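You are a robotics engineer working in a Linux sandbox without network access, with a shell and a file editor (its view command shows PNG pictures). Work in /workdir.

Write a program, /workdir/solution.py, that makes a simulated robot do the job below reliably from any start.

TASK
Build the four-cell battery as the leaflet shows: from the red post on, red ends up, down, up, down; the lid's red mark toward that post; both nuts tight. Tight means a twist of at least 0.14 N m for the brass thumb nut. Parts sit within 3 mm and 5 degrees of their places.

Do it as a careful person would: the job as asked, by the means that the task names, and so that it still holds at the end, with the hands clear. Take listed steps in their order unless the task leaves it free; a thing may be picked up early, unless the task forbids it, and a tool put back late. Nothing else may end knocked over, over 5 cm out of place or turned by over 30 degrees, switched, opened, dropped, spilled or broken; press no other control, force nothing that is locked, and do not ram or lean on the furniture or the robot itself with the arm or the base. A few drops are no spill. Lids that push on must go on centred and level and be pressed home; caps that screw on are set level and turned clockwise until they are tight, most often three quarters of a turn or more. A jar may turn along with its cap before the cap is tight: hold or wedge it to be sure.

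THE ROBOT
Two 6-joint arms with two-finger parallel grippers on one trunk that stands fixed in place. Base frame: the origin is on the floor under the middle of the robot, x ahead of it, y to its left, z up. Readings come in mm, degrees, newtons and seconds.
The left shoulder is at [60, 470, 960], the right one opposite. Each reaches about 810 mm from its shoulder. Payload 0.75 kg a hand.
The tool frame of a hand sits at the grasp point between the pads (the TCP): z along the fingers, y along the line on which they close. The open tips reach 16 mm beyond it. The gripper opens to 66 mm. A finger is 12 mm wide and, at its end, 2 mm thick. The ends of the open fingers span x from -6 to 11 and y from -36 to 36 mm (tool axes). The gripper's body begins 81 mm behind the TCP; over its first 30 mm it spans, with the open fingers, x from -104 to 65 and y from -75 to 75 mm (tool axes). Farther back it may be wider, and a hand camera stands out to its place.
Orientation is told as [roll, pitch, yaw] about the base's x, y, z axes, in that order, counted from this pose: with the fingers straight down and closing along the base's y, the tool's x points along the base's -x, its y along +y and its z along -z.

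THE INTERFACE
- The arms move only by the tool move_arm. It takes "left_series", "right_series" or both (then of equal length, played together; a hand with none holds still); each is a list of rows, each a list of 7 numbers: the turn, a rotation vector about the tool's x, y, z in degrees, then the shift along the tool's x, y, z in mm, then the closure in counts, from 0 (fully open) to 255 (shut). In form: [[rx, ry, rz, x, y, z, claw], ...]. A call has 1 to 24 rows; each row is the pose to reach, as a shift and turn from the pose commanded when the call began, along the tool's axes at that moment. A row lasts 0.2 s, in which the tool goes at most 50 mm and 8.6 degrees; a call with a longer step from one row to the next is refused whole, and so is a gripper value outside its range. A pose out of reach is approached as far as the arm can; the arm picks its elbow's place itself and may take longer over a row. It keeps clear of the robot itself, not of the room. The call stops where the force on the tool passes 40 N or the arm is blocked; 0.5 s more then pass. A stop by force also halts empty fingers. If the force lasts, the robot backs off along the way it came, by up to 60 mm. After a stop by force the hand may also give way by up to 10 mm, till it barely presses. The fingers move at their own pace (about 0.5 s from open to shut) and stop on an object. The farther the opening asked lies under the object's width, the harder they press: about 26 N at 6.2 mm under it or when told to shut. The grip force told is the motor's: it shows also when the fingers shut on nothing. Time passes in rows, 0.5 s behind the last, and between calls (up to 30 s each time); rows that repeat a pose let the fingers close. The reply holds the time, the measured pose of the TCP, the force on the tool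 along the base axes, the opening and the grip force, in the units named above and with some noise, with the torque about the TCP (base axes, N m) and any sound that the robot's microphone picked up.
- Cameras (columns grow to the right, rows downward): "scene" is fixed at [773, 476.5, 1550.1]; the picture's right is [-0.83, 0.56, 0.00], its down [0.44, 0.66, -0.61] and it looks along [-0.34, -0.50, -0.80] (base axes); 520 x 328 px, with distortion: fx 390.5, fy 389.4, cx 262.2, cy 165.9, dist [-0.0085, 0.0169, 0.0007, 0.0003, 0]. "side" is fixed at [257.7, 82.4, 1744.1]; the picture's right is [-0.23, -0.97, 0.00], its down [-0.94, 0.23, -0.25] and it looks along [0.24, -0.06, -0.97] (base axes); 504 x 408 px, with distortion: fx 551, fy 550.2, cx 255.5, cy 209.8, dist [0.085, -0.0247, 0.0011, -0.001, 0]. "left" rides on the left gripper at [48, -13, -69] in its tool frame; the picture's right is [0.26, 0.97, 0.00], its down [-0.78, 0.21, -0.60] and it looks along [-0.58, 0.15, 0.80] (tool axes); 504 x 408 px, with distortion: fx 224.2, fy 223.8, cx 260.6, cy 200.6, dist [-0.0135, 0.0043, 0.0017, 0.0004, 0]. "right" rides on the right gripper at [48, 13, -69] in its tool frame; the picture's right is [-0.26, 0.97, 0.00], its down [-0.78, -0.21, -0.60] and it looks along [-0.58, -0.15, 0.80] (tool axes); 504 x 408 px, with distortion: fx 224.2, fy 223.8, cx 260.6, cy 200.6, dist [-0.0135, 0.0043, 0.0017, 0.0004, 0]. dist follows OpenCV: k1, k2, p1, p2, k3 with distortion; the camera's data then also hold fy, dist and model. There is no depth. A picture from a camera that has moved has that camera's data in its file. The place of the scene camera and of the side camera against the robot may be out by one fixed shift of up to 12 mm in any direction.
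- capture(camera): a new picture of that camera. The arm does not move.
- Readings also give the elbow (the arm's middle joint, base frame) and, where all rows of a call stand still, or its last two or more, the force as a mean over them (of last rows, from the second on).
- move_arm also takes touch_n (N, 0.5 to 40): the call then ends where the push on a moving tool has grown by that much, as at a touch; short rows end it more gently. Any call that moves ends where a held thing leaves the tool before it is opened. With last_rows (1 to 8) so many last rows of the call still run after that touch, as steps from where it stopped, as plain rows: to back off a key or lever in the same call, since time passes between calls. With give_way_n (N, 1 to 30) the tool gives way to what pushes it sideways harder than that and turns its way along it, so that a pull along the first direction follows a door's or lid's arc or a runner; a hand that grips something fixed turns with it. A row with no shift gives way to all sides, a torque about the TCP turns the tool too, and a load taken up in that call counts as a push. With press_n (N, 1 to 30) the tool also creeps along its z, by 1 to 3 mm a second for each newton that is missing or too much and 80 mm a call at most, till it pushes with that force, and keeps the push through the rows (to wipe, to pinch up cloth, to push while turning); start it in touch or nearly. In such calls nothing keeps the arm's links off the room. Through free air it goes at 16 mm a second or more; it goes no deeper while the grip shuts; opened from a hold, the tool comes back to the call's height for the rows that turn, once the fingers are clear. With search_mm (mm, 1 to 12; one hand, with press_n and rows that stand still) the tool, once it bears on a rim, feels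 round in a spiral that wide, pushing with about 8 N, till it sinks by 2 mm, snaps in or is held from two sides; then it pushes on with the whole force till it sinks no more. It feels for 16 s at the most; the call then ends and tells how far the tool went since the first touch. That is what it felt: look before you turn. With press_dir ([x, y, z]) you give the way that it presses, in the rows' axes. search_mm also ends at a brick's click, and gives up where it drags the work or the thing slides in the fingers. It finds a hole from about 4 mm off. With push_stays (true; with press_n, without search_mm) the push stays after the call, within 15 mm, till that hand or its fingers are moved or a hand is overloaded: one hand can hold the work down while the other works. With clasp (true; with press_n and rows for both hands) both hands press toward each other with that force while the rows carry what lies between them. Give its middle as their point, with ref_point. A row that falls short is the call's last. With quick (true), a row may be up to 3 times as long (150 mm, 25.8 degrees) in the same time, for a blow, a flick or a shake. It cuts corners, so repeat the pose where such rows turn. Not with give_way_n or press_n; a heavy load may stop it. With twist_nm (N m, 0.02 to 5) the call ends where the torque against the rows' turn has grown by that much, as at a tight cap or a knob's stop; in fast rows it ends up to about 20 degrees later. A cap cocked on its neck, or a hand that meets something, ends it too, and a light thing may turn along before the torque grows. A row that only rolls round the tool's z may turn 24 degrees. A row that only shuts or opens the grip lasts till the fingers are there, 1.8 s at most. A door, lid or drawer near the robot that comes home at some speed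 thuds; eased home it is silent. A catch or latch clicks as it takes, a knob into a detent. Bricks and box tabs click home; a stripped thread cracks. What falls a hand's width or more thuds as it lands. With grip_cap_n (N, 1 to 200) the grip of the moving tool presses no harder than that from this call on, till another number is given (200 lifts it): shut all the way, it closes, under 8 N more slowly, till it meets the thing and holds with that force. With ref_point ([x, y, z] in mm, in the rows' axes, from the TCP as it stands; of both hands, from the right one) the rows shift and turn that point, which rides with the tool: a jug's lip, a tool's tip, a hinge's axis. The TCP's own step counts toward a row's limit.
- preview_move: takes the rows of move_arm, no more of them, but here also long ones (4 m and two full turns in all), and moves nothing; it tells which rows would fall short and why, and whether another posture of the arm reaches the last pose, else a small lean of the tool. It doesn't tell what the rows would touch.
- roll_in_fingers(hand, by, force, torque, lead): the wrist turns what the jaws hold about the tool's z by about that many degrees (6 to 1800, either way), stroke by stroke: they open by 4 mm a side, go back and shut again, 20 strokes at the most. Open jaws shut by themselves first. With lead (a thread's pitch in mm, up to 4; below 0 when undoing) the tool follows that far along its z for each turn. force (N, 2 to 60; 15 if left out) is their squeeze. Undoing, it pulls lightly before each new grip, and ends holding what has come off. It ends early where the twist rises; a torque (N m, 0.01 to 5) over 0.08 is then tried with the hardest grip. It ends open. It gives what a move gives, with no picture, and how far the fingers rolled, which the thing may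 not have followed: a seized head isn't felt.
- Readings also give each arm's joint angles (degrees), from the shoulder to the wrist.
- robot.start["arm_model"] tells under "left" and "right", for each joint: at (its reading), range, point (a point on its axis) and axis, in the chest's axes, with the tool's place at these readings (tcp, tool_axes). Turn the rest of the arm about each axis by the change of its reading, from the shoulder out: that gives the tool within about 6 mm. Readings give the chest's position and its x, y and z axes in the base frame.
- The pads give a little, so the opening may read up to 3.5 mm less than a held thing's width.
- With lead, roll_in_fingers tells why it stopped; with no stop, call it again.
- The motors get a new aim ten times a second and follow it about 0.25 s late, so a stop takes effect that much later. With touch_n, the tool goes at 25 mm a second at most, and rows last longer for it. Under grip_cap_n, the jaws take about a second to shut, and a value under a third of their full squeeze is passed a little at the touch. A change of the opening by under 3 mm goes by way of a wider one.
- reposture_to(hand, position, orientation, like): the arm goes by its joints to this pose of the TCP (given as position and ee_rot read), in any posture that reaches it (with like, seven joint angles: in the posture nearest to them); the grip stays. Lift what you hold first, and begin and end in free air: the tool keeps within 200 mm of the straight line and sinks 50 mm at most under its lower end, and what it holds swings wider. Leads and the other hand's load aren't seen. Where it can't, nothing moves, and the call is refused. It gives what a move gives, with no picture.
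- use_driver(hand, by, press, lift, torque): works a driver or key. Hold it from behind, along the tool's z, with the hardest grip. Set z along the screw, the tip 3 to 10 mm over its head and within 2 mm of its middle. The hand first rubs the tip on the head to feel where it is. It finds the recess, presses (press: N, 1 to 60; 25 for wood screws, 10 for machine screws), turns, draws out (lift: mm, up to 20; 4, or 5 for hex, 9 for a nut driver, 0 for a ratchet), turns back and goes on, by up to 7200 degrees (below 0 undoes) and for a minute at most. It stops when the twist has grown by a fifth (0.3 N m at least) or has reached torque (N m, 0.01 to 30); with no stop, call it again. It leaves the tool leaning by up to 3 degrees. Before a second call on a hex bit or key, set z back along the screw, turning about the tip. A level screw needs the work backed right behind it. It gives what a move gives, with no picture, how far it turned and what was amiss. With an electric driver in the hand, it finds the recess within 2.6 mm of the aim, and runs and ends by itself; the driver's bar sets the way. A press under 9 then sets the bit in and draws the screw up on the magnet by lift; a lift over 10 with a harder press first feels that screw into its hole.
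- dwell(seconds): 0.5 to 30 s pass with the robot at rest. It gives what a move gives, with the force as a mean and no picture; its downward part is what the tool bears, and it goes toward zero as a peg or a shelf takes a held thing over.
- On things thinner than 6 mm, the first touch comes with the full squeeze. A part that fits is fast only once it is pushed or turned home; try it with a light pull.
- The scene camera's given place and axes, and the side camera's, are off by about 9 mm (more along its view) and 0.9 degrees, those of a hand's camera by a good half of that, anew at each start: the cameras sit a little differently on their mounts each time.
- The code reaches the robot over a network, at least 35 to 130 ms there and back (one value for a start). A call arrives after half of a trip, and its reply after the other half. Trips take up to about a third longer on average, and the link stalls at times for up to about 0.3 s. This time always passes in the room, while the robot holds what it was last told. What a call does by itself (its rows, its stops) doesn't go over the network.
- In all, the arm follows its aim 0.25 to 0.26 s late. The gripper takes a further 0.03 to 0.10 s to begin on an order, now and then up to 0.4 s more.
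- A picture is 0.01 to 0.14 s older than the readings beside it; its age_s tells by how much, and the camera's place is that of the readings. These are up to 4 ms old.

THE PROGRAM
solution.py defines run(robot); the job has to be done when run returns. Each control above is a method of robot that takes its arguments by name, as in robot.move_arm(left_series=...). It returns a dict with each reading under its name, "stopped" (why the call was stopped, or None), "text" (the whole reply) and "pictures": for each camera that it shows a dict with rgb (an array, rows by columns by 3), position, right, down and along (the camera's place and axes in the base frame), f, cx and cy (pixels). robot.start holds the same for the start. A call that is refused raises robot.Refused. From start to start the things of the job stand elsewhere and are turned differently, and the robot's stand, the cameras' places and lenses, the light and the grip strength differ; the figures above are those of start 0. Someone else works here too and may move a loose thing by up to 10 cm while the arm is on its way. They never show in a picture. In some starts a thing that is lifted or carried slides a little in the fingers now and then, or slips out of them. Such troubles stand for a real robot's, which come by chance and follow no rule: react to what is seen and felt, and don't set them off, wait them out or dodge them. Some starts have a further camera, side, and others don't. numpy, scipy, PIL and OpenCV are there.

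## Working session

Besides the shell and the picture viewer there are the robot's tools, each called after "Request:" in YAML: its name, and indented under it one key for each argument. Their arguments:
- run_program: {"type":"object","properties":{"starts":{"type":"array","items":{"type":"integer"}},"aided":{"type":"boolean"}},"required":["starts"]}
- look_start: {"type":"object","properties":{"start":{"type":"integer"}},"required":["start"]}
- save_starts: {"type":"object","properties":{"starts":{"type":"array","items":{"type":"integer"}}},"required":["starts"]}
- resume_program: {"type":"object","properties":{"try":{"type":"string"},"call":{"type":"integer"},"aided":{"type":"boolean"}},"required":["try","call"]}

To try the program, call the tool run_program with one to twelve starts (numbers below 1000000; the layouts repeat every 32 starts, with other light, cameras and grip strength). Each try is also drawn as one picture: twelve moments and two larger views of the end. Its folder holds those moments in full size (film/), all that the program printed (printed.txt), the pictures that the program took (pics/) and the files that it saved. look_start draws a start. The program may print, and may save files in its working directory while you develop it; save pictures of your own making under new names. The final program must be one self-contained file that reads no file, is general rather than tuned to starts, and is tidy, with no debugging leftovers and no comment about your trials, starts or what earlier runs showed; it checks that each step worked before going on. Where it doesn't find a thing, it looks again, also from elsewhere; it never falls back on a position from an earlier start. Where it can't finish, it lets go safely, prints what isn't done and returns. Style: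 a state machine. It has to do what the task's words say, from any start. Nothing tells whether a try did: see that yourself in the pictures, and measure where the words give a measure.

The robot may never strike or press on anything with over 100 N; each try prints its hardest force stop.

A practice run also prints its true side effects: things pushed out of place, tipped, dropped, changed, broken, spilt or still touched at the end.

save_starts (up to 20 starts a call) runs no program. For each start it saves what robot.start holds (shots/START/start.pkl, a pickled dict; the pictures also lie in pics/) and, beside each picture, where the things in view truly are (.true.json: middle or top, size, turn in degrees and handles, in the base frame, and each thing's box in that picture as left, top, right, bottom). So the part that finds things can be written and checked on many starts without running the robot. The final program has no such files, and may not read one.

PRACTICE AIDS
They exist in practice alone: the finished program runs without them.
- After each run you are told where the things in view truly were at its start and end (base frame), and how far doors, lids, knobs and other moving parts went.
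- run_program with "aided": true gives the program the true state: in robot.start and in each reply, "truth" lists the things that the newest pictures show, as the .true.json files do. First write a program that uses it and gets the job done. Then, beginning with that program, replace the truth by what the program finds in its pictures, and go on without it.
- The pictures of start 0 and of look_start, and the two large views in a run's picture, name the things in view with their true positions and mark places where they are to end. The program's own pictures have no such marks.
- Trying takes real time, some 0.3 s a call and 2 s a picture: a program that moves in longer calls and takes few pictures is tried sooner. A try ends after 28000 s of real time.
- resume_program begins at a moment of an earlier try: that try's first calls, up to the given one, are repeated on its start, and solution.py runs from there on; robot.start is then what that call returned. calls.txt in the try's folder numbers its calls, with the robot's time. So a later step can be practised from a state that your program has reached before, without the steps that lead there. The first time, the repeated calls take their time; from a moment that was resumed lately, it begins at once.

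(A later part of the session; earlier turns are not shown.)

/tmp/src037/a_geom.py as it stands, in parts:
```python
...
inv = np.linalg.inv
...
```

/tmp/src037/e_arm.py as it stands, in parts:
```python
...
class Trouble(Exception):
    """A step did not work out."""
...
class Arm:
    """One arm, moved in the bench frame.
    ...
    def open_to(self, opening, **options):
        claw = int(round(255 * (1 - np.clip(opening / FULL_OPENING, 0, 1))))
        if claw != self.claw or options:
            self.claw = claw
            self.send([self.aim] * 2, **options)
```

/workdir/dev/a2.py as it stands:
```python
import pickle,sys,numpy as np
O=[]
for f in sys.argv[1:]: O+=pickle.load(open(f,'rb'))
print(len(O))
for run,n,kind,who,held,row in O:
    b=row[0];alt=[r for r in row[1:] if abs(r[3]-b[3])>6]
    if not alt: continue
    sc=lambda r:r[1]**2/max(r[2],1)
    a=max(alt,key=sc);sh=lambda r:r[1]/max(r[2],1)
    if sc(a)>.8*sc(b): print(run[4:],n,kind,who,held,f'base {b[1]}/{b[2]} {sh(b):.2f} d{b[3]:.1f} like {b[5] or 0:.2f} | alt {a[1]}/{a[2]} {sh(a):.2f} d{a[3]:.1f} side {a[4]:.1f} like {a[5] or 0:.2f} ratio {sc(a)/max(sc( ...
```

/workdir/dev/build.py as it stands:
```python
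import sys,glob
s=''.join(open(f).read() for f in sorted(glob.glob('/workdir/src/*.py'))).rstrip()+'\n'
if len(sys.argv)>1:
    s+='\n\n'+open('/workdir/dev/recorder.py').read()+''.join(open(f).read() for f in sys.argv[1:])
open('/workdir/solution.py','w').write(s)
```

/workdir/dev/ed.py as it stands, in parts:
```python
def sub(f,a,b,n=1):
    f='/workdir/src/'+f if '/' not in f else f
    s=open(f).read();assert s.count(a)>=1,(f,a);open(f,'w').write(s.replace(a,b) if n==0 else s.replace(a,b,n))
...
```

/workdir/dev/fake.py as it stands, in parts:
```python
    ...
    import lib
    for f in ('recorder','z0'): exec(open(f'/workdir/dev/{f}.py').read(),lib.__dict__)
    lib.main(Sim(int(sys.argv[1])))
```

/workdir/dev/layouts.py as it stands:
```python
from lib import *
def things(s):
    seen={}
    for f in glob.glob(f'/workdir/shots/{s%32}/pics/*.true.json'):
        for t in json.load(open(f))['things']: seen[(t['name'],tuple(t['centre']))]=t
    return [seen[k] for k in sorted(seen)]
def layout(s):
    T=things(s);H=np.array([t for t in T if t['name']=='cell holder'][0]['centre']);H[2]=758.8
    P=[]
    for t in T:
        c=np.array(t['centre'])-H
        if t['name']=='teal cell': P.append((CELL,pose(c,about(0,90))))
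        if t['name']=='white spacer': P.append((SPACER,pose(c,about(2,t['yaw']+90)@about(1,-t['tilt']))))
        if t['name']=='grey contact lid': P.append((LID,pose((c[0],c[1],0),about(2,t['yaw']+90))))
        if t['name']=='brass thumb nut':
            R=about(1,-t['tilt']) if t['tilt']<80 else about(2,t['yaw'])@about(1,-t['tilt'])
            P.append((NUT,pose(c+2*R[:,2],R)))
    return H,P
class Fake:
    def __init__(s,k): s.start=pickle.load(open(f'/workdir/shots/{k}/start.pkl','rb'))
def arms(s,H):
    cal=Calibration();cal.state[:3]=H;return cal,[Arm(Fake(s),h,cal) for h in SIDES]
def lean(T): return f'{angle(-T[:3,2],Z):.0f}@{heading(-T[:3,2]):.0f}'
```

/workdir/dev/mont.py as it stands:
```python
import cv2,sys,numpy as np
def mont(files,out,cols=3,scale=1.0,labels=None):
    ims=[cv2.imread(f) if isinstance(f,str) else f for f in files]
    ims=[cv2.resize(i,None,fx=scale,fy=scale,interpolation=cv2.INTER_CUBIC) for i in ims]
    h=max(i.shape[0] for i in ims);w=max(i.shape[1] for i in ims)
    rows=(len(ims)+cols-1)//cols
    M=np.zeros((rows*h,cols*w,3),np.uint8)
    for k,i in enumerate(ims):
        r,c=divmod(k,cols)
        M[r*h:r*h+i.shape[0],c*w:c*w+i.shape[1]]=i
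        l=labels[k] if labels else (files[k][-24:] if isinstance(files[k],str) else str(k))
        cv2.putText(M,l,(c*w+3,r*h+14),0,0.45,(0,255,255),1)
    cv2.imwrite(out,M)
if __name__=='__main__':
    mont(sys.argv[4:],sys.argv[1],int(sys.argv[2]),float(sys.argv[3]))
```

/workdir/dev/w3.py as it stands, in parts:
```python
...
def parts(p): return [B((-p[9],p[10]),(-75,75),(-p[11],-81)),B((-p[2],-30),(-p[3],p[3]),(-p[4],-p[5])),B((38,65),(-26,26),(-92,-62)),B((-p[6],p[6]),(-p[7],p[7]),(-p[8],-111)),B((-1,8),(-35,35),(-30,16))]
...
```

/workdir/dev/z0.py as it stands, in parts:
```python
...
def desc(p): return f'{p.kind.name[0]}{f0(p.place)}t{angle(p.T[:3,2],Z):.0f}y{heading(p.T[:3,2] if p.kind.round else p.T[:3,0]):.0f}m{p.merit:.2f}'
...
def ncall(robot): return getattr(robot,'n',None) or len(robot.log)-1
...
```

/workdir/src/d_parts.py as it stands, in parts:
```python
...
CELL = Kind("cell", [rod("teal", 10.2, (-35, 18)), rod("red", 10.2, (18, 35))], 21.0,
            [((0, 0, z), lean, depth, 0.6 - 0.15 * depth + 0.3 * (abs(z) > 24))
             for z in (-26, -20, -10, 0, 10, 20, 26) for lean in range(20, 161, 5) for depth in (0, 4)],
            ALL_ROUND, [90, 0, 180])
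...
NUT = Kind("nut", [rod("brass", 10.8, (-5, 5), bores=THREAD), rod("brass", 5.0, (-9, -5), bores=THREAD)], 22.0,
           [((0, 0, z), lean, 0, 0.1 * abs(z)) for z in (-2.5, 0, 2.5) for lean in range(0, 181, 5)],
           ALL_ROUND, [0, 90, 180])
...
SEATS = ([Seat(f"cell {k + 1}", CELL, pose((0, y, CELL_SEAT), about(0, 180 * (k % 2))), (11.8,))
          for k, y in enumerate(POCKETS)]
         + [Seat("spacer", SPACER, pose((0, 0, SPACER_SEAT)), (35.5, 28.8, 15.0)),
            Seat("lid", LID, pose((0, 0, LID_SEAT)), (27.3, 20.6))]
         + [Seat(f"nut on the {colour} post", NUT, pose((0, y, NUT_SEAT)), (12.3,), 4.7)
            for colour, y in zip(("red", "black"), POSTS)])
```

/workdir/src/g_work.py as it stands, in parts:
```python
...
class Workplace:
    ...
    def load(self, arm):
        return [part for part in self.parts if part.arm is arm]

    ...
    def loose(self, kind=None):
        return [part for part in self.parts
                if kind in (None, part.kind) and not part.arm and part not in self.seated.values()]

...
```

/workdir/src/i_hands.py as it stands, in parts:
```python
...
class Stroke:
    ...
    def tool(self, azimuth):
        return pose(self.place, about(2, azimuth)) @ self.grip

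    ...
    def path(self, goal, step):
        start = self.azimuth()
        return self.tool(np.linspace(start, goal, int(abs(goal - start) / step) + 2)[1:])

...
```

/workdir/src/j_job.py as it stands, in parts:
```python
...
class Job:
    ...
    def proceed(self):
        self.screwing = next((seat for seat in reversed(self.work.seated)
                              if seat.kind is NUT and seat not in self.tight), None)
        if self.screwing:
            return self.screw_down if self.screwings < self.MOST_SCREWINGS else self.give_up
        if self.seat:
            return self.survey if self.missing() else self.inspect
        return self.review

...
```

```bash
cd /workdir/dev; export OMP_NUM_THREADS=1; cat s9.py; python3 s9.py $(cd ../runs; ls -d 037_start* | grep -v 102) | cut -c1-220; grep -h screw_down ../runs/037_start*/out.txt | sed -E 's/[RL][0-9]+:[0-9.]+ //g; s/f[0-9.]+\/[0-9.]+mm[0-9]+d/f/g' | awk '{s=$4" "$5" "$6" "$7; for(i=NF-10;i<=NF;i++) s=s" "$i; print s}'
```

```text
from lib import *
for run in sys.argv[1:]:
    L=pickle.load(open(f'/workdir/runs/{run}/log.pkl','rb'));print(run)
    H=[t for t in L[0][2]['truth'] if t['name']=='cell holder'][0]['centre'];prev={};out=[]
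    for n,(name,kw,r) in enumerate(L):
        nuts={int(t['centre'][1]>H[1]):t for t in r.get('truth') or [] if t['name']=='brass thumb nut' and t['centre'][2]>845 and abs(t['centre'][0]-H[0])<8}
        h='left' if 'left_series' in kw else 'right'
        if name=='move_arm' and 18<r[h+'_opening']<23 and abs(np.array(kw[h+'_series'])[-1,:3]).max()>15 and len(kw[h+'_series'])>6:
            k=int(r[h+'_position'][1]>H[1])
            if k in nuts and k in prev and nuts[k]['centre'][2]<850.5:
                d=round(wrap(prev[k]['yaw']-nuts[k]['yaw']));tw=kw.get('twist_nm')
                if not(tw==.12 and not r['stopped']): out.append(f"{'br'[k]}{ {None:'slip',.12:'run',.17:'test'}[tw]}{d}{'S' if r['stopped'] else ''}")
        prev.update(nuts)
    print(' ',' '.join(out))
037_start104
  rrun79S rslip3 rtest2S rslip8 rtest0S brun25S bslip9 btest12S bslip0 btest1S
037_start108
  rrun60S rslip29 rtest0S rslip0 rtest1 rtest0S brun19S bslip12 btest2S bslip16 btest1S
037_start110
  rrun14S rslip7 rtest7 rslip2 rtest1S rtest0S brun29S bslip10 btest4S bslip7 btest1 btest1 bslip0 btest0S
037_start112
  rrun4S rslip15 rtest1S rslip0 rtest0S rslip0 brun10S bslip14 btest3 bslip1 btest-1S btest2 bslip2 btest2S
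037_start116
  rrun48S rslip22 rtest3 rslip6 rtest0S rtest1 rslip1 rtest0S rslip0 brun6S bslip23 btest0S bslip1 btest0S
037_start117
  rrun44S rslip15 rtest1S rslip14 rtest2 rtest0S brun11S bslip13 btest5 bslip6 btest0S btest0S
037_start118
  rrun14S rslip19 rtest1S rslip2 rtest5 rtest0S rslip0 brun33S bslip18 btest3S bslip13 btest0S
037_start124
  rrun88S rslip3 rtest2S rslip6 rtest0S brun92S bslip16 btest0S bslip1 btest0S
037_start126
  rrun95S rslip9 rtest0S rslip1 rtest1 rtest1 rslip0 rtest1 rslip1 rtest1 rtest1S brun29S bslip11 btest1S bslip8 btest0S
037_start127
  rrun42S rslip12 rtest3S rslip13 rtest-1S rslip0 brun28S bslip19 btest0S bslip8 btest0S
037_start97
  rrun100S rslip14 rtest0S rslip1 rtest0S brun16S bslip15 btest4S bslip7 btest1S
stroke right 125 40 124 124 125 124 124 102S 33 1S 34 1S f
stroke right 180 0 180 180 180 180 180 26S 34 14S 34 3S f
stroke left 120 40 119 119 119 119 70S 34 2S 33 39 7S f
stroke right 110 42 110 109 110 109 109 20S 34 1S 34 6S f
stroke left 155 32 154 154 154 154 25S 33 39 35 7S 21S f
stroke right 140 40 139 139 27S 33 37S 34 39 39 34 10S f
stroke left 120 38 119 119 119 119 118 15S 33 33S 33 20S f
stroke right 115 45 115 114 16S 33 38 34 24S 40 34 7S f
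stroke right 120 38 119 119 47S 33 38 35 1S 40 35 7S f
stroke right 180 0 180 180 180 180 179 6S 33 7S 33 19S fNO
stroke left 120 38 119 120 120 119 52S 34 1S 34 39 31S f
stroke right 115 45 115 114 114 114 17S 33 39 34 1S 22S f
stroke left 180 2 180 179 180 179 13S 33 3S 33 38 17S f
stroke right 165 13 165 165 165 164 165 32S 33 1S 34 3S f
stroke left 155 35 154 155 154 154 154 101S 33 1S 34 1S f
stroke right 140 35 140 140 140 140 140 88S 33 1S 33 20S f
stroke right 125 42 34 32S 33 39 39 34 38 34 39 15S f
stroke right 180 0 180 179 180 180 180 29S 35 6S 34 3S f
stroke right 120 35 120 119 119 120 120 55S 33 2S 33 2S f
stroke right 180 2 180 179 180 179 179 28S 34 12S 33 8S f
stroke right 125 40 124 124 124 124 124 116S 33 23S 34 16S f
stroke right 180 0 179 179 180 179 179 16S 33 1S 34 1S f
```

```bash
cd /workdir/dev; export OMP_NUM_THREADS=1; python3 - <<'E'
from lib import *
for f in sorted(glob.glob('/workdir/runs/03[457]*/log.pkl')):
    L=pickle.load(open(f,'rb'));full=[];cap=[];tests=[]
    for name,kw,r in L:
        h='left' if 'left_series' in kw else 'right'
        if kw.get('grip_cap_n')==200: full.append(r[h+'_gripper_force'])
        if kw.get('grip_cap_n')==27: cap.append(r[h+'_gripper_force'])
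        if kw.get('twist_nm')==.17: tests.append(('S' if r['stopped'] else '-'))
    print(f.split('/')[-2],np.median(full).round(1),np.median(cap or [0]).round(1),''.join(tests))
E
python3 a2.py /tmp/alias1.pkl; pgrep -af a1.py
```

```text
034_start10 33.0 25.8 SS-SSSSSS
034_start28 33.0 25.8 S-SSS-SS-SS
034_start3 32.9 25.8 SSSSS-SS
035_start32 23.0 23.0 -SSSS---S-SS-S--SSSS----SS
035_start34 32.9 25.7 -SS-SSSSSSSSS-S-SS-SSSS-S-SSSSSSSSSSSSSSSSSSSSSSSSSSSSSSSSSSSSSSSSSSSSSS
035_start36 31.0 24.1 SSS--SSSS-SSSSSSSSSS
035_start37 33.0 25.8 -S-SSS-SSS--SS-SS
035_start39 33.0 25.6 -S-SSS--SSSS
035_start43 29.2 29.0 SS-SSS-SSSS
035_start45 32.9 25.8 SSSSS--SSSS-S-----S--SS-SS--SS
035_start47 29.0 28.9 SSSSSSS
035_start48 33.2 25.6 S-SSS-SSSS
035_start49 26.9 27.0 S-S-S-SSSS-S-SS
035_start50 29.8 30.0 SS--SS---SS
035_start59 32.8 25.7 S-SSSS-SS
037_start102 20.1 0.0 
037_start104 20.9 21.0 SSSS
037_start108 33.0 25.6 S-SSS
037_start110 31.0 24.2 -SSS--S
037_start112 27.0 27.0 SS-S-S
037_start116 33.0 25.7 -S-SSS
037_start117 33.1 25.7 S-S-SS
037_start118 26.9 26.9 S-SSS
037_start124 33.1 25.8 SSSS
037_start126 23.0 23.1 S----SSS
037_start127 33.0 25.8 SSSS
037_start97 29.0 29.0 SSSS
93
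start124 276 spacer approach False base 234/331 0.71 d-5.7 like 0.61 | alt 255/280 0.91 d-30.3 side 5.7 like 0.71 ratio 1.40
start124 278 spacer approach False base 255/345 0.74 d0.1 like 0.44 | alt 285/308 0.93 d-24.3 side 0.1 like 0.68 ratio 1.40
start124 283 spacer measure True base 202/326 0.62 d-0.1 like 0.43 | alt 227/291 0.78 d-24.4 side 0.5 like 0.56 ratio 1.41
start124 367 spacer measure True base 189/361 0.52 d-0.1 like 0.33 | alt 207/297 0.70 d-24.6 side 0.3 like 0.53 ratio 1.46
```

```bash
cd /workdir/dev; export OMP_NUM_THREADS=1; pkill -f a1.py; python3 - <<'E'
from ed import *
sub('j_job.py','''        if self.screwing:
            del work.seated[self.screwing]''','''        if self.part in work.loose() and self.part.propped:
            work.parts.remove(self.part)
        if self.screwing:
            del work.seated[self.screwing]''')
E
cat > z1.py <<'E'

_spy=spy
def spy():
    _spy();fo=Arm.follow;r0=Job.run;S={};sp=Workplace.seek_propped
    def run_(self):
        S['job']=self;S['rng']=np.random.default_rng(int(abs(self.work.readings['left_position'][0]*1000+self.work.readings['right_position'][1]*77)))
        bars=S['rng'].random()<.45
        S['todo']={s:(S['rng'].random()<.8 if s.kind is CELL and s is not SEATS[0] else bars if not s.kind.round else 2*(s.kind is NUT)) for s in SEATS}
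        print('PLAN',[int(v) for v in S['todo'].values()]);self.MOST_TROUBLES=7;r0(self)
    def follow(self,path,free=True,push=0.,**o):
        job=S['job'];held=job.work.load(self)
        if held and free and self.shut and len(path)>7 and job.seat and S['todo'][job.seat] and sum(a.shut for a in job.work.arms)==1:
            P=np.array([(self.tool(q)@inv(held[0].grip))[:3,3] for q in path])
            near=np.flatnonzero((np.abs(P[:,0])<45)&(np.abs(P[:,1])<(95 if held[0].kind.round else 150)))
            near=near[near>1]
            if len(near):
                k=S['rng'].choice(near);S['todo'][job.seat]-=1;fo(self,path[:k+1],False)
                print(f'\nDROP c{ncall(self.robot)}',desc(held[0]),end=' ')
                self.open_to(60);self.open_to(0);raise Trouble('dropped')
        fo(self,path,free,push,**o)
    def seek(self,kind,views):
        sp(self,kind,views);print('SEEK',kind.name,*[desc(p) for p in self.parts if p.propped],end=' ')
    def screw_down(self):
        self.tight.add(self.screwing);return self.proceed
    Job.run=run_;Arm.follow=follow;Workplace.seek_propped=seek;Job.screw_down=screw_down
E
cd ..; python3 dev/build.py dev/z0.py dev/z1.py; cd dev; sed -i "s/for f in ('recorder','z0'): exec(open(f'\/workdir\/dev\/{f}.py').read(),lib.__dict__)\n    lib.main//" fake.py; python3 - <<'E'
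s=open('/workdir/dev/fake.py').read()
s=s.replace("for f in ('recorder','z0'): exec","for f in ('recorder','z0',*sys.argv[2:]): exec");open('/workdir/dev/fake.py','w').write(s)
E
(timeout 230 python3 fake.py 6 z1 > /tmp/fake6.txt 2>&1 &); timeout 230 python3 fake.py 12 > /tmp/fake12.txt 2>&1; sleep 1; cut -c1-250 /tmp/fake6.txt | tail -32; echo ======; cut -c1-200 /tmp/fake12.txt | tail -12; grep -c '!!' /tmp/fake12.txt
```

```text
======
0
```

```bash
cd /workdir/dev; export OMP_NUM_THREADS=1; (timeout 170 python3 -u fake.py 6 z1 > /tmp/fake6.txt 2>&1 &); timeout 170 python3 -u fake.py 12 > /tmp/fake12.txt 2>&1; sleep 1; cut -c1-250 /tmp/fake6.txt | tail -22; echo ======; cut -c1-200 /tmp/fake12.txt | tail -12; grep -c '!!' /tmp/fake12.txt
```

```text
#inspect c35 t78 cell 1 L39:1.00 -> c[15 135 10]t90y-90m1.95 
#take c39 t88  pick left 5@90 q61 L42:0.96 f0.98/0.1mm0d L44:0.97 f0.99/0.1mm0d L48:0.96 f0.99/0.0mm0d 
#carry c48 t99  L51:0.98 f0.97/0.0mm0d R54:0.90 f1.00/0.1mm0d R56:0.92 f0.99/0.1mm0d R64:0.95 f0.99/0.0mm0d 
#carry c64 t124  
#set_in c64 t124  R68:0.96 f0.96/0.0mm0d L69:0.98 f0.98/0.1mm0d R71:0.95 f0.97/0.1mm0d L72:0.98 f1.00/0.1mm0d 
  LOWER [-0.0 0.0 16.3 0.0 -0.0 0.0] 50@-127 right q42 10 [-0.0 0.0 10.3] 4 [-0.0 0.0 4.3] 1 [-0.0 0.0 0.8]
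  R81:0.97 f0.99/0.2mm0d L82:0.98 f1.00/0.2mm0d sit [0.0 -0.0 -0.0 -0.0 0.1 0.0] 
#book c82 t149  holder [0.0 0.0 -0.0]
#inspect c82 t149 cell 2 L85:0.97 -> c[-45 135 10]t90y-90m1.95 
#take c85 t155  pick left 10@-90 q65 L88:0.96 f1.00/0.1mm0d L90:0.99 f1.00/0.0mm0d L94:0.99 f1.00/0.1mm0d (cpu 28) 
#carry c94 t167  
DROP c95 c[-17 -39 126]t126y-160m1.95 
!!c97 carry: dropped

#recover c97 t173  L98:0.99 
#carry c98 t173  L100:0.99 f1.00/0.1mm1d R103:0.93 f0.99/0.2mm0d R105:0.96 f0.99/0.1mm0d R114:0.97 f1.00/0.1mm0d 
#carry c114 t199  
#set_in c114 t199  R119:0.86 f1.00/0.0mm0d L120:0.97 f1.00/0.1mm0d R122:0.91 f1.00/0.1mm0d L123:0.96 f1.00/0.0mm0d 
  LOWER [0.0 -0.0 16.3 -0.0 0.0 -0.0] 40@-113 right q30 10 [0.0 -0.0 10.3] 4 [0.0 -0.0 4.3] 1 [0.0 -0.0 0.8]
  R132:0.92 f0.98/0.1mm0d L133:0.97 f1.00/0.1mm0d sit [-0.0 0.0 -0.0 -0.0 0.0 0.0] 
#book c133 t226  holder [0.0 -0.0 -0.0]
#inspect c133 t226 cell 3 
======
  LOWER [-0.0 0.0 16.3 -0.0 0.0 0.0] 45@-112 right q51 10 [-0.0 0.0 10.3] 4 [-0.0 0.0 4.3] 1 [-0.0 0.0 0.8]
  R80:0.99 f0.97/0.0mm0d L81:0.98 f1.00/0.1mm0d sit [-0.0 0.0 -0.0 0.0 -0.0 -0.0] 
#book c81 t146  holder [0.0 -0.0 -0.0]
#inspect c81 t146 cell 2 L84:0.97 -> c[-45 135 10]t90y-90m1.95 
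#take c84 t151  pick left 5@90 q67 L87:0.97 f0.99/0.1mm0d L89:0.98 f0.99/0.0mm0d L93:0.97 f0.97/0.0mm0d (cpu 26) 
#carry c93 t163  L96:0.98 f1.00/0.0mm0d R99:0.92 f0.97/0.1mm0d R101:0.98 f0.99/0.1mm0d R110:0.99 f0.99/0.0mm0d 
#carry c110 t194  
#set_in c110 t194  R115:0.99 f1.00/0.0mm0d L116:0.97 f1.00/0.1mm0d R118:0.99 f1.00/0.1mm0d L119:0.96 f1.00/0.1mm0d 
  LOWER [-0.0 0.0 16.3 -0.0 0.0 0.0] 35@-105 right q39 10 [-0.0 0.0 10.3] 4 [-0.0 0.0 4.3] 1 [-0.0 0.0 0.8]
  R128:1.00 f0.99/0.3mm0d L129:0.97 f1.00/0.3mm0d sit [0.0 -0.0 -0.0 0.0 -0.0 -0.0] 
#book c129 t218  holder [-0.0 -0.0 -0.0]
#inspect c129 t218 cell 3 
0
```

```bash
cd /workdir; python3 dev/build.py dev/z0.py dev/z1.py; rm -rf /tmp/src038; cp -r src /tmp/src038
```

```text
(no output)
```

Request:
run_program:
  starts: [137,147,151,152,153,157]
  aided: true

```text
start 137: the program ran to its end; ended at 2291 s after 595 calls; force stops 0; side effects: lp cell0 on the floor; picture: runs/038_start137/film.png
truly, at the start (base frame, mm): teal cell middle [490.0, 200.0, 769.0], turned 0.0 degrees; teal cell middle [490.0, 95.0, 769.0], turned 0.0 degrees; teal cell middle [550.0, 200.0, 769.0], turned 0.0 degrees; teal cell middle [550.0, 95.0, 769.0], turned 0.0 degrees; white spacer middle [490.0, -225.0, 763.0], turned -90.0 degrees; grey contact lid middle [560.0, -225.0, 774.0], turned -90.0 degrees; brass thumb nut middle [476.0, -54.0, 766.0], turned 31.0 degrees; brass thumb nut middle [429.0, 9.0, 757.0], turned 110.0 degrees; roll stick middle [545.0, 352.0, 816.0], turned to -0.0 degrees (shut -25.0, open 25.0); cell holder middle [535.0, -40.0, 807.0], turned -90.0 degrees; cream pack board middle [525.0, -40.0, 758.0], turned -90.0 degrees; transmitter power button middle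 [545.0, 400.0, 792.0], slid to -0.0 (shut 0.0, open 2.0); radio transmitter middle [567.0, 400.0, 771.0], turned -90.0 degrees; throttle stick middle [533.0, 448.0, 813.0], turned to -25.0 degrees (shut -25.0, open 25.0); cell leaflet middle [705.0, -10.0, 883.0], turned -90.0 degrees; arming switch middle [600.0, 469.0, 806.0], turned to -25.0 degrees (shut -25.0, open 25.0)
truly, at the end (base frame, mm): teal cell middle [462.0, 243.0, 11.0], turned 96.0 degrees; teal cell middle [535.0, -3.0, 799.0], turned 70.0 degrees; teal cell middle [534.0, -53.0, 799.0], turned 89.0 degrees; teal cell middle [534.0, -29.0, 799.0], turned -105.0 degrees; white spacer middle [490.0, -225.0, 763.0], turned -90.0 degrees; grey contact lid middle [560.0, -225.0, 774.0], turned -90.0 degrees; brass thumb nut middle [476.0, -54.0, 766.0], turned 31.0 degrees; brass thumb nut middle [429.0, 9.0, 757.0], turned 110.0 degrees; roll stick middle [545.0, 352.0, 816.0], turned to -0.0 degrees (shut -25.0, open 25.0); throttle stick middle [533.0, 448.0, 813.0], turned to -25.0 degrees (shut -25.0, open 25.0); transmitter power button middle [545.0, 400.0, 792.0], slid to -0.0 (shut 0.0, open 2.0); radio transmitter middle [567.0, 400.0, 771.0], turned -90.0 degrees; arming switch middle [600.0, 469.0, 806.0], turned to -25.0 degrees (shut -25.0, open 25.0); cell holder middle [535.0, -41.0, 807.0], turned -90.0 degrees; cream pack board middle [525.0, -40.0, 758.0], turned -90.0 degrees
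truly, parts that move: roll stick turns from -25 (shut) to 25 (open) degrees: -0 at the start, -0 to -0 on the way, -0 at the end; transmitter power button slides from 0 (shut) to 2 (open) mm: -0 at the start, -0 to -0 on the way, -0 at the end; throttle stick turns from -25 (shut) to 25 (open) degrees: -25 at the start, -25 to -25 on the way, -25 at the end; arming switch turns from -25 (shut) to 25 (open) degrees: -25 at the start, -25 to -25 on the way, -25 at the end; top parts cabinet drawer slides from 0 (shut) to 315 (open) mm: 0 at the start, 0 to 0 on the way, 0 at the end; motor bell turns from 0 (shut) to 360 (open) degrees: 0 at the start, 0 to 0 on the way, 0 at the end; tare button slides from 0 (shut) to 2 (open) mm: -0 at the start, -0 to -0 on the way, -0 at the end; pliers handle turns from 0 (shut) to 35 (open) degrees: 0 at the start, 0 to 0 on the way, 0 at the end
calls 595 cpu 917 troubles 15 the black post is not in place; the nut on the red post is not tight; the nut on the black post is not tight.

start 147: the program ran to its end; ended at 1856 s after 572 calls; force stops 0; side effects: none; picture: runs/038_start147/film.png
truly, at the start (base frame, mm): teal cell middle [490.0, 250.0, 769.0], turned 0.0 degrees; teal cell middle [490.0, 145.0, 769.0], turned 0.0 degrees; teal cell middle [550.0, 250.0, 769.0], turned 0.0 degrees; teal cell middle [550.0, 145.0, 769.0], turned 0.0 degrees; white spacer middle [490.0, -175.0, 763.0], turned -90.0 degrees; grey contact lid middle [560.0, -175.0, 774.0], turned -90.0 degrees; brass thumb nut middle [473.0, 24.0, 766.0], turned 52.0 degrees; brass thumb nut middle [453.0, 107.0, 766.0], turned 144.0 degrees; cell holder middle [535.0, 10.0, 807.0], turned -90.0 degrees; cream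 pack board middle [525.0, 10.0, 758.0], turned -90.0 degrees; roll stick middle [545.0, 402.0, 816.0], turned to -0.0 degrees (shut -25.0, open 25.0); cell leaflet middle [705.0, 40.0, 883.0], turned -90.0 degrees; transmitter power button middle [545.0, 450.0, 792.0], slid to -0.0 (shut 0.0, open 2.0); radio transmitter middle [568.0, 450.0, 771.0], turned -90.0 degrees; throttle stick middle [533.0, 498.0, 813.0], turned to -25.0 degrees (shut -25.0, open 25.0)
truly, at the end (base frame, mm): teal cell middle [535.0, -27.0, 799.0], turned -98.0 degrees; teal cell middle [535.0, 23.0, 799.0], turned 7.0 degrees; teal cell middle [535.0, -3.0, 799.0], turned 28.0 degrees; teal cell middle [535.0, 46.0, 799.0], turned 150.0 degrees; white spacer middle [535.0, 10.0, 823.0], turned -90.0 degrees; grey contact lid middle [573.0, -30.0, 773.0], turned -92.0 degrees; brass thumb nut middle [473.0, 24.0, 766.0], turned 52.0 degrees; brass thumb nut middle [453.0, 107.0, 766.0], turned 144.0 degrees; roll stick middle [545.0, 402.0, 816.0], turned to -0.0 degrees (shut -25.0, open 25.0); throttle stick middle [533.0, 498.0, 813.0], turned to -25.0 degrees (shut -25.0, open 25.0); radio transmitter middle [568.0, 450.0, 771.0], turned -90.0 degrees; arming switch middle [600.0, 518.0, 806.0], turned to -25.0 degrees (shut -25.0, open 25.0); cell holder middle [535.0, 10.0, 807.0], turned -90.0 degrees; cream pack board middle [525.0, 10.0, 758.0], turned -90.0 degrees
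truly, parts that move: roll stick turns from -25 (shut) to 25 (open) degrees: -0 at the start, -0 to -0 on the way, -0 at the end; transmitter power button slides from 0 (shut) to 2 (open) mm: -0 at the start, -0 to -0 on the way, -0 at the end; throttle stick turns from -25 (shut) to 25 (open) degrees: -25 at the start, -25 to -25 on the way, -25 at the end; arming switch turns from -25 (shut) to 25 (open) degrees: -25 at the start, -25 to -25 on the way, -25 at the end; motor bell turns from 0 (shut) to 360 (open) degrees: 0 at the start, 0 to 0 on the way, 0 at the end; top parts cabinet drawer slides from 0 (shut) to 315 (open) mm: 0 at the start, 0 to 0 on the way, 0 at the end; tare button slides from 0 (shut) to 2 (open) mm: -0 at the start, -0 to -0 on the way, -0 at the end; pliers handle turns from 0 (shut) to 35 (open) degrees: 0 at the start, 0 to 0 on the way, 0 at the end
calls 572 cpu 749 troubles 10 the black post is not in place; the nut on the red post is not tight; the nut on the black post is not tight.

start 151: the program ran to its end; ended at 2309 s after 739 calls; force stops 0; side effects: none; picture: runs/038_start151/film.png
truly, at the start (base frame, mm): teal cell middle [440.0, 250.0, 769.0], turned 0.0 degrees; teal cell middle [440.0, 145.0, 769.0], turned 0.0 degrees; teal cell middle [500.0, 250.0, 769.0], turned 0.0 degrees; teal cell middle [500.0, 145.0, 769.0], turned 0.0 degrees; white spacer middle [413.0, -175.0, 763.0], turned -94.0 degrees; grey contact lid middle [510.0, -175.0, 774.0], turned -90.0 degrees; brass thumb nut middle [432.0, 46.0, 766.0], turned 83.0 degrees; brass thumb nut middle [389.0, -69.0, 757.0], turned -176.0 degrees; cell holder middle [485.0, 10.0, 807.0], turned -90.0 degrees; cream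 pack board middle [475.0, 10.0, 758.0], turned -90.0 degrees; roll stick middle [495.0, 402.0, 816.0], turned to -0.0 degrees (shut -25.0, open 25.0); cell leaflet middle [665.0, 128.0, 883.0], turned -89.0 degrees; transmitter power button middle [495.0, 450.0, 792.0], slid to -0.0 (shut 0.0, open 2.0); radio transmitter middle [518.0, 450.0, 771.0], turned -90.0 degrees; throttle stick middle [483.0, 498.0, 813.0], turned to -25.0 degrees (shut -25.0, open 25.0)
truly, at the end (base frame, mm): teal cell middle [484.0, -28.0, 799.0], turned -180.0 degrees; teal cell middle [484.0, 21.0, 799.0], turned 173.0 degrees; teal cell middle [485.0, -3.0, 799.0], turned 124.0 degrees; teal cell middle [484.0, 46.0, 799.0], turned -22.0 degrees; white spacer middle [484.0, 9.0, 823.0], turned 90.0 degrees; grey contact lid middle [484.0, 9.0, 842.0], turned -90.0 degrees; brass thumb nut middle [484.0, 70.0, 854.0], turned 88.0 degrees; brass thumb nut middle [484.0, -52.0, 854.0], turned -59.0 degrees; roll stick middle [495.0, 402.0, 816.0], turned to -0.0 degrees (shut -25.0, open 25.0); transmitter power button middle [495.0, 450.0, 792.0], slid to -0.0 (shut 0.0, open 2.0); throttle stick middle [483.0, 498.0, 813.0], turned to -25.0 degrees (shut -25.0, open 25.0); radio transmitter middle [518.0, 450.0, 771.0], turned -90.0 degrees; arming switch middle [550.0, 518.0, 806.0], turned to -25.0 degrees (shut -25.0, open 25.0); cell holder middle [484.0, 9.0, 807.0], turned -90.0 degrees; cell leaflet middle [665.0, 128.0, 883.0], turned -89.0 degrees; cream pack board middle [475.0, 10.0, 758.0], turned -90.0 degrees
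truly, parts that move: roll stick turns from -25 (shut) to 25 (open) degrees: -0 at the start, -0 to -0 on the way, -0 at the end; transmitter power button slides from 0 (shut) to 2 (open) mm: -0 at the start, -0 to -0 on the way, -0 at the end; throttle stick turns from -25 (shut) to 25 (open) degrees: -25 at the start, -25 to -25 on the way, -25 at the end; arming switch turns from -25 (shut) to 25 (open) degrees: -25 at the start, -25 to -25 on the way, -25 at the end; motor bell turns from 0 (shut) to 360 (open) degrees: 0 at the start, 0 to 0 on the way, 0 at the end; top parts cabinet drawer slides from 0 (shut) to 315 (open) mm: 0 at the start, 0 to 0 on the way, 0 at the end; pliers handle turns from 0 (shut) to 35 (open) degrees: 0 at the start, 0 to 0 on the way, 0 at the end; tare button slides from 0 (shut) to 2 (open) mm: -0 at the start, -0 to -0 on the way, -0 at the end
calls 739 cpu 923 troubles 15 report c739 t2309  The battery is built and both nuts are tight.

start 152: the program ran to its end; ended at 1749 s after 476 calls; force stops 0; side effects: lp cell2 on the floor; picture: runs/038_start152/film.png
truly, at the start (base frame, mm): teal cell middle [440.0, 250.0, 769.0], turned 0.0 degrees; teal cell middle [440.0, 145.0, 769.0], turned 0.0 degrees; teal cell middle [500.0, 250.0, 769.0], turned 0.0 degrees; teal cell middle [500.0, 145.0, 769.0], turned 0.0 degrees; white spacer middle [440.0, -175.0, 763.0], turned -90.0 degrees; grey contact lid middle [510.0, -175.0, 774.0], turned -90.0 degrees; brass thumb nut middle [389.0, 223.0, 757.0], turned -160.0 degrees; brass thumb nut middle [388.0, -99.0, 757.0], turned 41.0 degrees; roll stick middle [495.0, 402.0, 816.0], turned to -0.0 degrees (shut -25.0, open 25.0); cell holder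 middle [485.0, 10.0, 807.0], turned -90.0 degrees; cream pack board middle [475.0, 10.0, 758.0], turned -90.0 degrees; transmitter power button middle [495.0, 450.0, 792.0], slid to -0.0 (shut 0.0, open 2.0); throttle stick middle [483.0, 498.0, 813.0], turned to -25.0 degrees (shut -25.0, open 25.0); radio transmitter middle [518.0, 450.0, 771.0], turned -90.0 degrees; arming switch middle [550.0, 518.0, 806.0], turned to -25.0 degrees (shut -25.0, open 25.0); cell leaflet middle [665.0, 115.0, 883.0], turned -89.0 degrees
truly, at the end (base frame, mm): teal cell middle [485.0, -3.0, 799.0], turned -90.0 degrees; teal cell middle [484.0, 21.0, 799.0], turned 86.0 degrees; teal cell middle [329.0, -141.0, 11.0], turned -33.0 degrees; teal cell middle [485.0, 46.0, 799.0], turned -30.0 degrees; white spacer middle [440.0, -175.0, 763.0], turned -90.0 degrees; grey contact lid middle [510.0, -175.0, 774.0], turned -90.0 degrees; brass thumb nut middle [389.0, 223.0, 757.0], turned -160.0 degrees; brass thumb nut middle [388.0, -99.0, 757.0], turned 41.0 degrees; roll stick middle [495.0, 402.0, 816.0], turned to -0.0 degrees (shut -25.0, open 25.0); transmitter power button middle [495.0, 450.0, 792.0], slid to -0.0 (shut 0.0, open 2.0); throttle stick middle [483.0, 498.0, 813.0], turned to -25.0 degrees (shut -25.0, open 25.0); radio transmitter middle [518.0, 450.0, 771.0], turned -90.0 degrees; arming switch middle [550.0, 518.0, 806.0], turned to -25.0 degrees (shut -25.0, open 25.0); cell holder middle [485.0, 9.0, 807.0], turned -90.0 degrees; cream pack board middle [475.0, 10.0, 758.0], turned -90.0 degrees; cell leaflet middle [665.0, 115.0, 883.0], turned -89.0 degrees
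truly, parts that move: roll stick turns from -25 (shut) to 25 (open) degrees: -0 at the start, -0 to -0 on the way, -0 at the end; transmitter power button slides from 0 (shut) to 2 (open) mm: -0 at the start, -0 to -0 on the way, -0 at the end; throttle stick turns from -25 (shut) to 25 (open) degrees: -25 at the start, -25 to -25 on the way, -25 at the end; arming switch turns from -25 (shut) to 25 (open) degrees: -25 at the start, -25 to -25 on the way, -25 at the end; motor bell turns from 0 (shut) to 360 (open) degrees: 0 at the start, 0 to 0 on the way, 0 at the end; tare button slides from 0 (shut) to 2 (open) mm: -0 at the start, -0 to -0 on the way, -0 at the end; pliers handle turns from 0 (shut) to 35 (open) degrees: 0 at the start, 0 to 0 on the way, 0 at the end; second parts cabinet drawer slides from 0 (shut) to 315 (open) mm: 0 at the start, 0 to 0 on the way, 0 at the end
calls 476 cpu 789 troubles 11 the black post is not in place; the nut on the red post is not tight; the nut on the black post is not tight.

start 153: the program ran to its end; ended at 1539 s after 444 calls; force stops 0; side effects: none; picture: runs/038_start153/film.png
truly, at the start (base frame, mm): teal cell middle [540.0, 200.0, 769.0], turned 0.0 degrees; teal cell middle [540.0, 95.0, 769.0], turned 0.0 degrees; teal cell middle [600.0, 200.0, 769.0], turned 0.0 degrees; teal cell middle [600.0, 95.0, 769.0], turned 0.0 degrees; white spacer middle [540.0, -225.0, 763.0], turned -90.0 degrees; grey contact lid middle [609.0, -240.0, 774.0], turned -86.0 degrees; brass thumb nut middle [476.0, 65.0, 757.0], turned -122.0 degrees; brass thumb nut middle [489.0, -286.0, 757.0], turned -147.0 degrees; roll stick middle [595.0, 352.0, 816.0], turned to -0.0 degrees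 (shut -25.0, open 25.0); transmitter power button middle [595.0, 400.0, 792.0], slid to -0.0 (shut 0.0, open 2.0); throttle stick middle [583.0, 448.0, 813.0], turned to -25.0 degrees (shut -25.0, open 25.0); radio transmitter middle [618.0, 400.0, 771.0], turned -90.0 degrees; cell holder middle [585.0, -40.0, 807.0], turned -90.0 degrees; cream pack board middle [575.0, -40.0, 758.0], turned -90.0 degrees; arming switch middle [650.0, 468.0, 806.0], turned to -25.0 degrees (shut -25.0, open 25.0)
truly, at the end (base frame, mm): teal cell middle [550.0, -81.0, 794.0], turned -9.0 degrees; teal cell middle [584.0, -29.0, 799.0], turned -113.0 degrees; teal cell middle [584.0, -53.0, 799.0], turned 31.0 degrees; teal cell middle [584.0, -4.0, 799.0], turned 7.0 degrees; white spacer middle [540.0, -225.0, 763.0], turned -90.0 degrees; grey contact lid middle [594.0, -203.0, 774.0], turned -84.0 degrees; brass thumb nut middle [476.0, 65.0, 757.0], turned -122.0 degrees; brass thumb nut middle [489.0, -286.0, 757.0], turned -147.0 degrees; roll stick middle [595.0, 352.0, 816.0], turned to -0.0 degrees (shut -25.0, open 25.0); transmitter power button middle [595.0, 400.0, 792.0], slid to -0.0 (shut 0.0, open 2.0); radio transmitter middle [618.0, 400.0, 771.0], turned -90.0 degrees; arming switch middle [650.0, 468.0, 806.0], turned to -25.0 degrees (shut -25.0, open 25.0); cell holder middle [584.0, -41.0, 807.0], turned -90.0 degrees; cream pack board middle [575.0, -40.0, 758.0], turned -90.0 degrees
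truly, parts that move: roll stick turns from -25 (shut) to 25 (open) degrees: -0 at the start, -0 to -0 on the way, -0 at the end; transmitter power button slides from 0 (shut) to 2 (open) mm: -0 at the start, -0 to -0 on the way, -0 at the end; throttle stick turns from -25 (shut) to 25 (open) degrees: -25 at the start, -25 to -25 on the way, -25 at the end; arming switch turns from -25 (shut) to 25 (open) degrees: -25 at the start, -25 to -25 on the way, -25 at the end; tare button slides from 0 (shut) to 2 (open) mm: -0 at the start, -0 to -0 on the way, -0 at the end; top parts cabinet drawer slides from 0 (shut) to 315 (open) mm: 0 at the start, 0 to 0 on the way, 0 at the end; motor bell turns from 0 (shut) to 360 (open) degrees: 0 at the start, 0 to 0 on the way, 0 at the end; pliers handle turns from 0 (shut) to 35 (open) degrees: 0 at the start, 0 to 0 on the way, 0 at the end
calls 444 cpu 577 troubles 9 the black post is not in place; the nut on the red post is not tight; the nut on the black post is not tight.

start 157: the program ran to its end; ended at 1842 s after 487 calls; force stops 0; side effects: none; picture: runs/038_start157/film.png
truly, at the start (base frame, mm): teal cell middle [440.0, 250.0, 769.0], turned 0.0 degrees; teal cell middle [440.0, 145.0, 769.0], turned 0.0 degrees; teal cell middle [500.0, 250.0, 769.0], turned 0.0 degrees; teal cell middle [500.0, 145.0, 769.0], turned 0.0 degrees; white spacer middle [417.0, -230.0, 763.0], turned 71.0 degrees; grey contact lid middle [510.0, -175.0, 774.0], turned -90.0 degrees; brass thumb nut middle [380.0, 34.0, 757.0], turned -48.0 degrees; brass thumb nut middle [435.0, 72.0, 766.0], turned -39.0 degrees; cell holder middle [485.0, 10.0, 807.0], turned -90.0 degrees; cream pack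 board middle [475.0, 10.0, 758.0], turned -90.0 degrees; cell leaflet middle [655.0, 40.0, 883.0], turned -90.0 degrees; radio transmitter middle [518.0, 450.0, 771.0], turned -90.0 degrees; throttle stick middle [483.0, 498.0, 813.0], turned to -25.0 degrees (shut -25.0, open 25.0)
truly, at the end (base frame, mm): teal cell middle [484.0, -28.0, 799.0], turned -90.0 degrees; teal cell middle [484.0, 21.0, 799.0], turned 145.0 degrees; teal cell middle [484.0, -3.0, 799.0], turned 115.0 degrees; teal cell middle [484.0, 45.0, 799.0], turned -22.0 degrees; white spacer middle [460.0, -64.0, 777.0], turned -47.0 degrees; grey contact lid middle [510.0, -175.0, 774.0], turned -90.0 degrees; brass thumb nut middle [374.0, 36.0, 757.0], turned -43.0 degrees; brass thumb nut middle [437.0, 74.0, 766.0], turned -70.0 degrees; roll stick middle [495.0, 402.0, 816.0], turned to -0.0 degrees (shut -25.0, open 25.0); transmitter power button middle [495.0, 450.0, 792.0], slid to -0.0 (shut 0.0, open 2.0); throttle stick middle [483.0, 498.0, 813.0], turned to -25.0 degrees (shut -25.0, open 25.0); radio transmitter middle [518.0, 450.0, 771.0], turned -90.0 degrees; arming switch middle [550.0, 518.0, 806.0], turned to -25.0 degrees (shut -25.0, open 25.0); cell holder middle [484.0, 9.0, 807.0], turned -90.0 degrees; cream pack board middle [475.0, 10.0, 758.0], turned -90.0 degrees; cell leaflet middle [655.0, 40.0, 883.0], turned -90.0 degrees
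truly, parts that move: throttle stick turns from -25 (shut) to 25 (open) degrees: -25 at the start, -25 to -25 on the way, -25 at the end; arming switch turns from -25 (shut) to 25 (open) degrees: -25 at the start, -25 to -25 on the way, -25 at the end; motor bell turns from 0 (shut) to 360 (open) degrees: 0 at the start, 0 to 0 on the way, 0 at the end; tare button slides from 0 (shut) to 2 (open) mm: -0 at the start, -0 to -0 on the way, -0 at the end; top parts cabinet drawer slides from 0 (shut) to 315 (open) mm: 0 at the start, 0 to 0 on the way, 0 at the end; pliers handle turns from 0 (shut) to 35 (open) degrees: 0 at the start, 0 to 0 on the way, 0 at the end; roll stick turns from -25 (shut) to 25 (open) degrees: -0 at the start, -0 to -0 on the way, -0 at the end; transmitter power button slides from 0 (shut) to 2 (open) mm: -0 at the start, -0 to -0 on the way, -0 at the end
calls 487 cpu 830 troubles 12 the black post is not in place; the nut on the red post is not tight; the nut on the black post is not tight.
```

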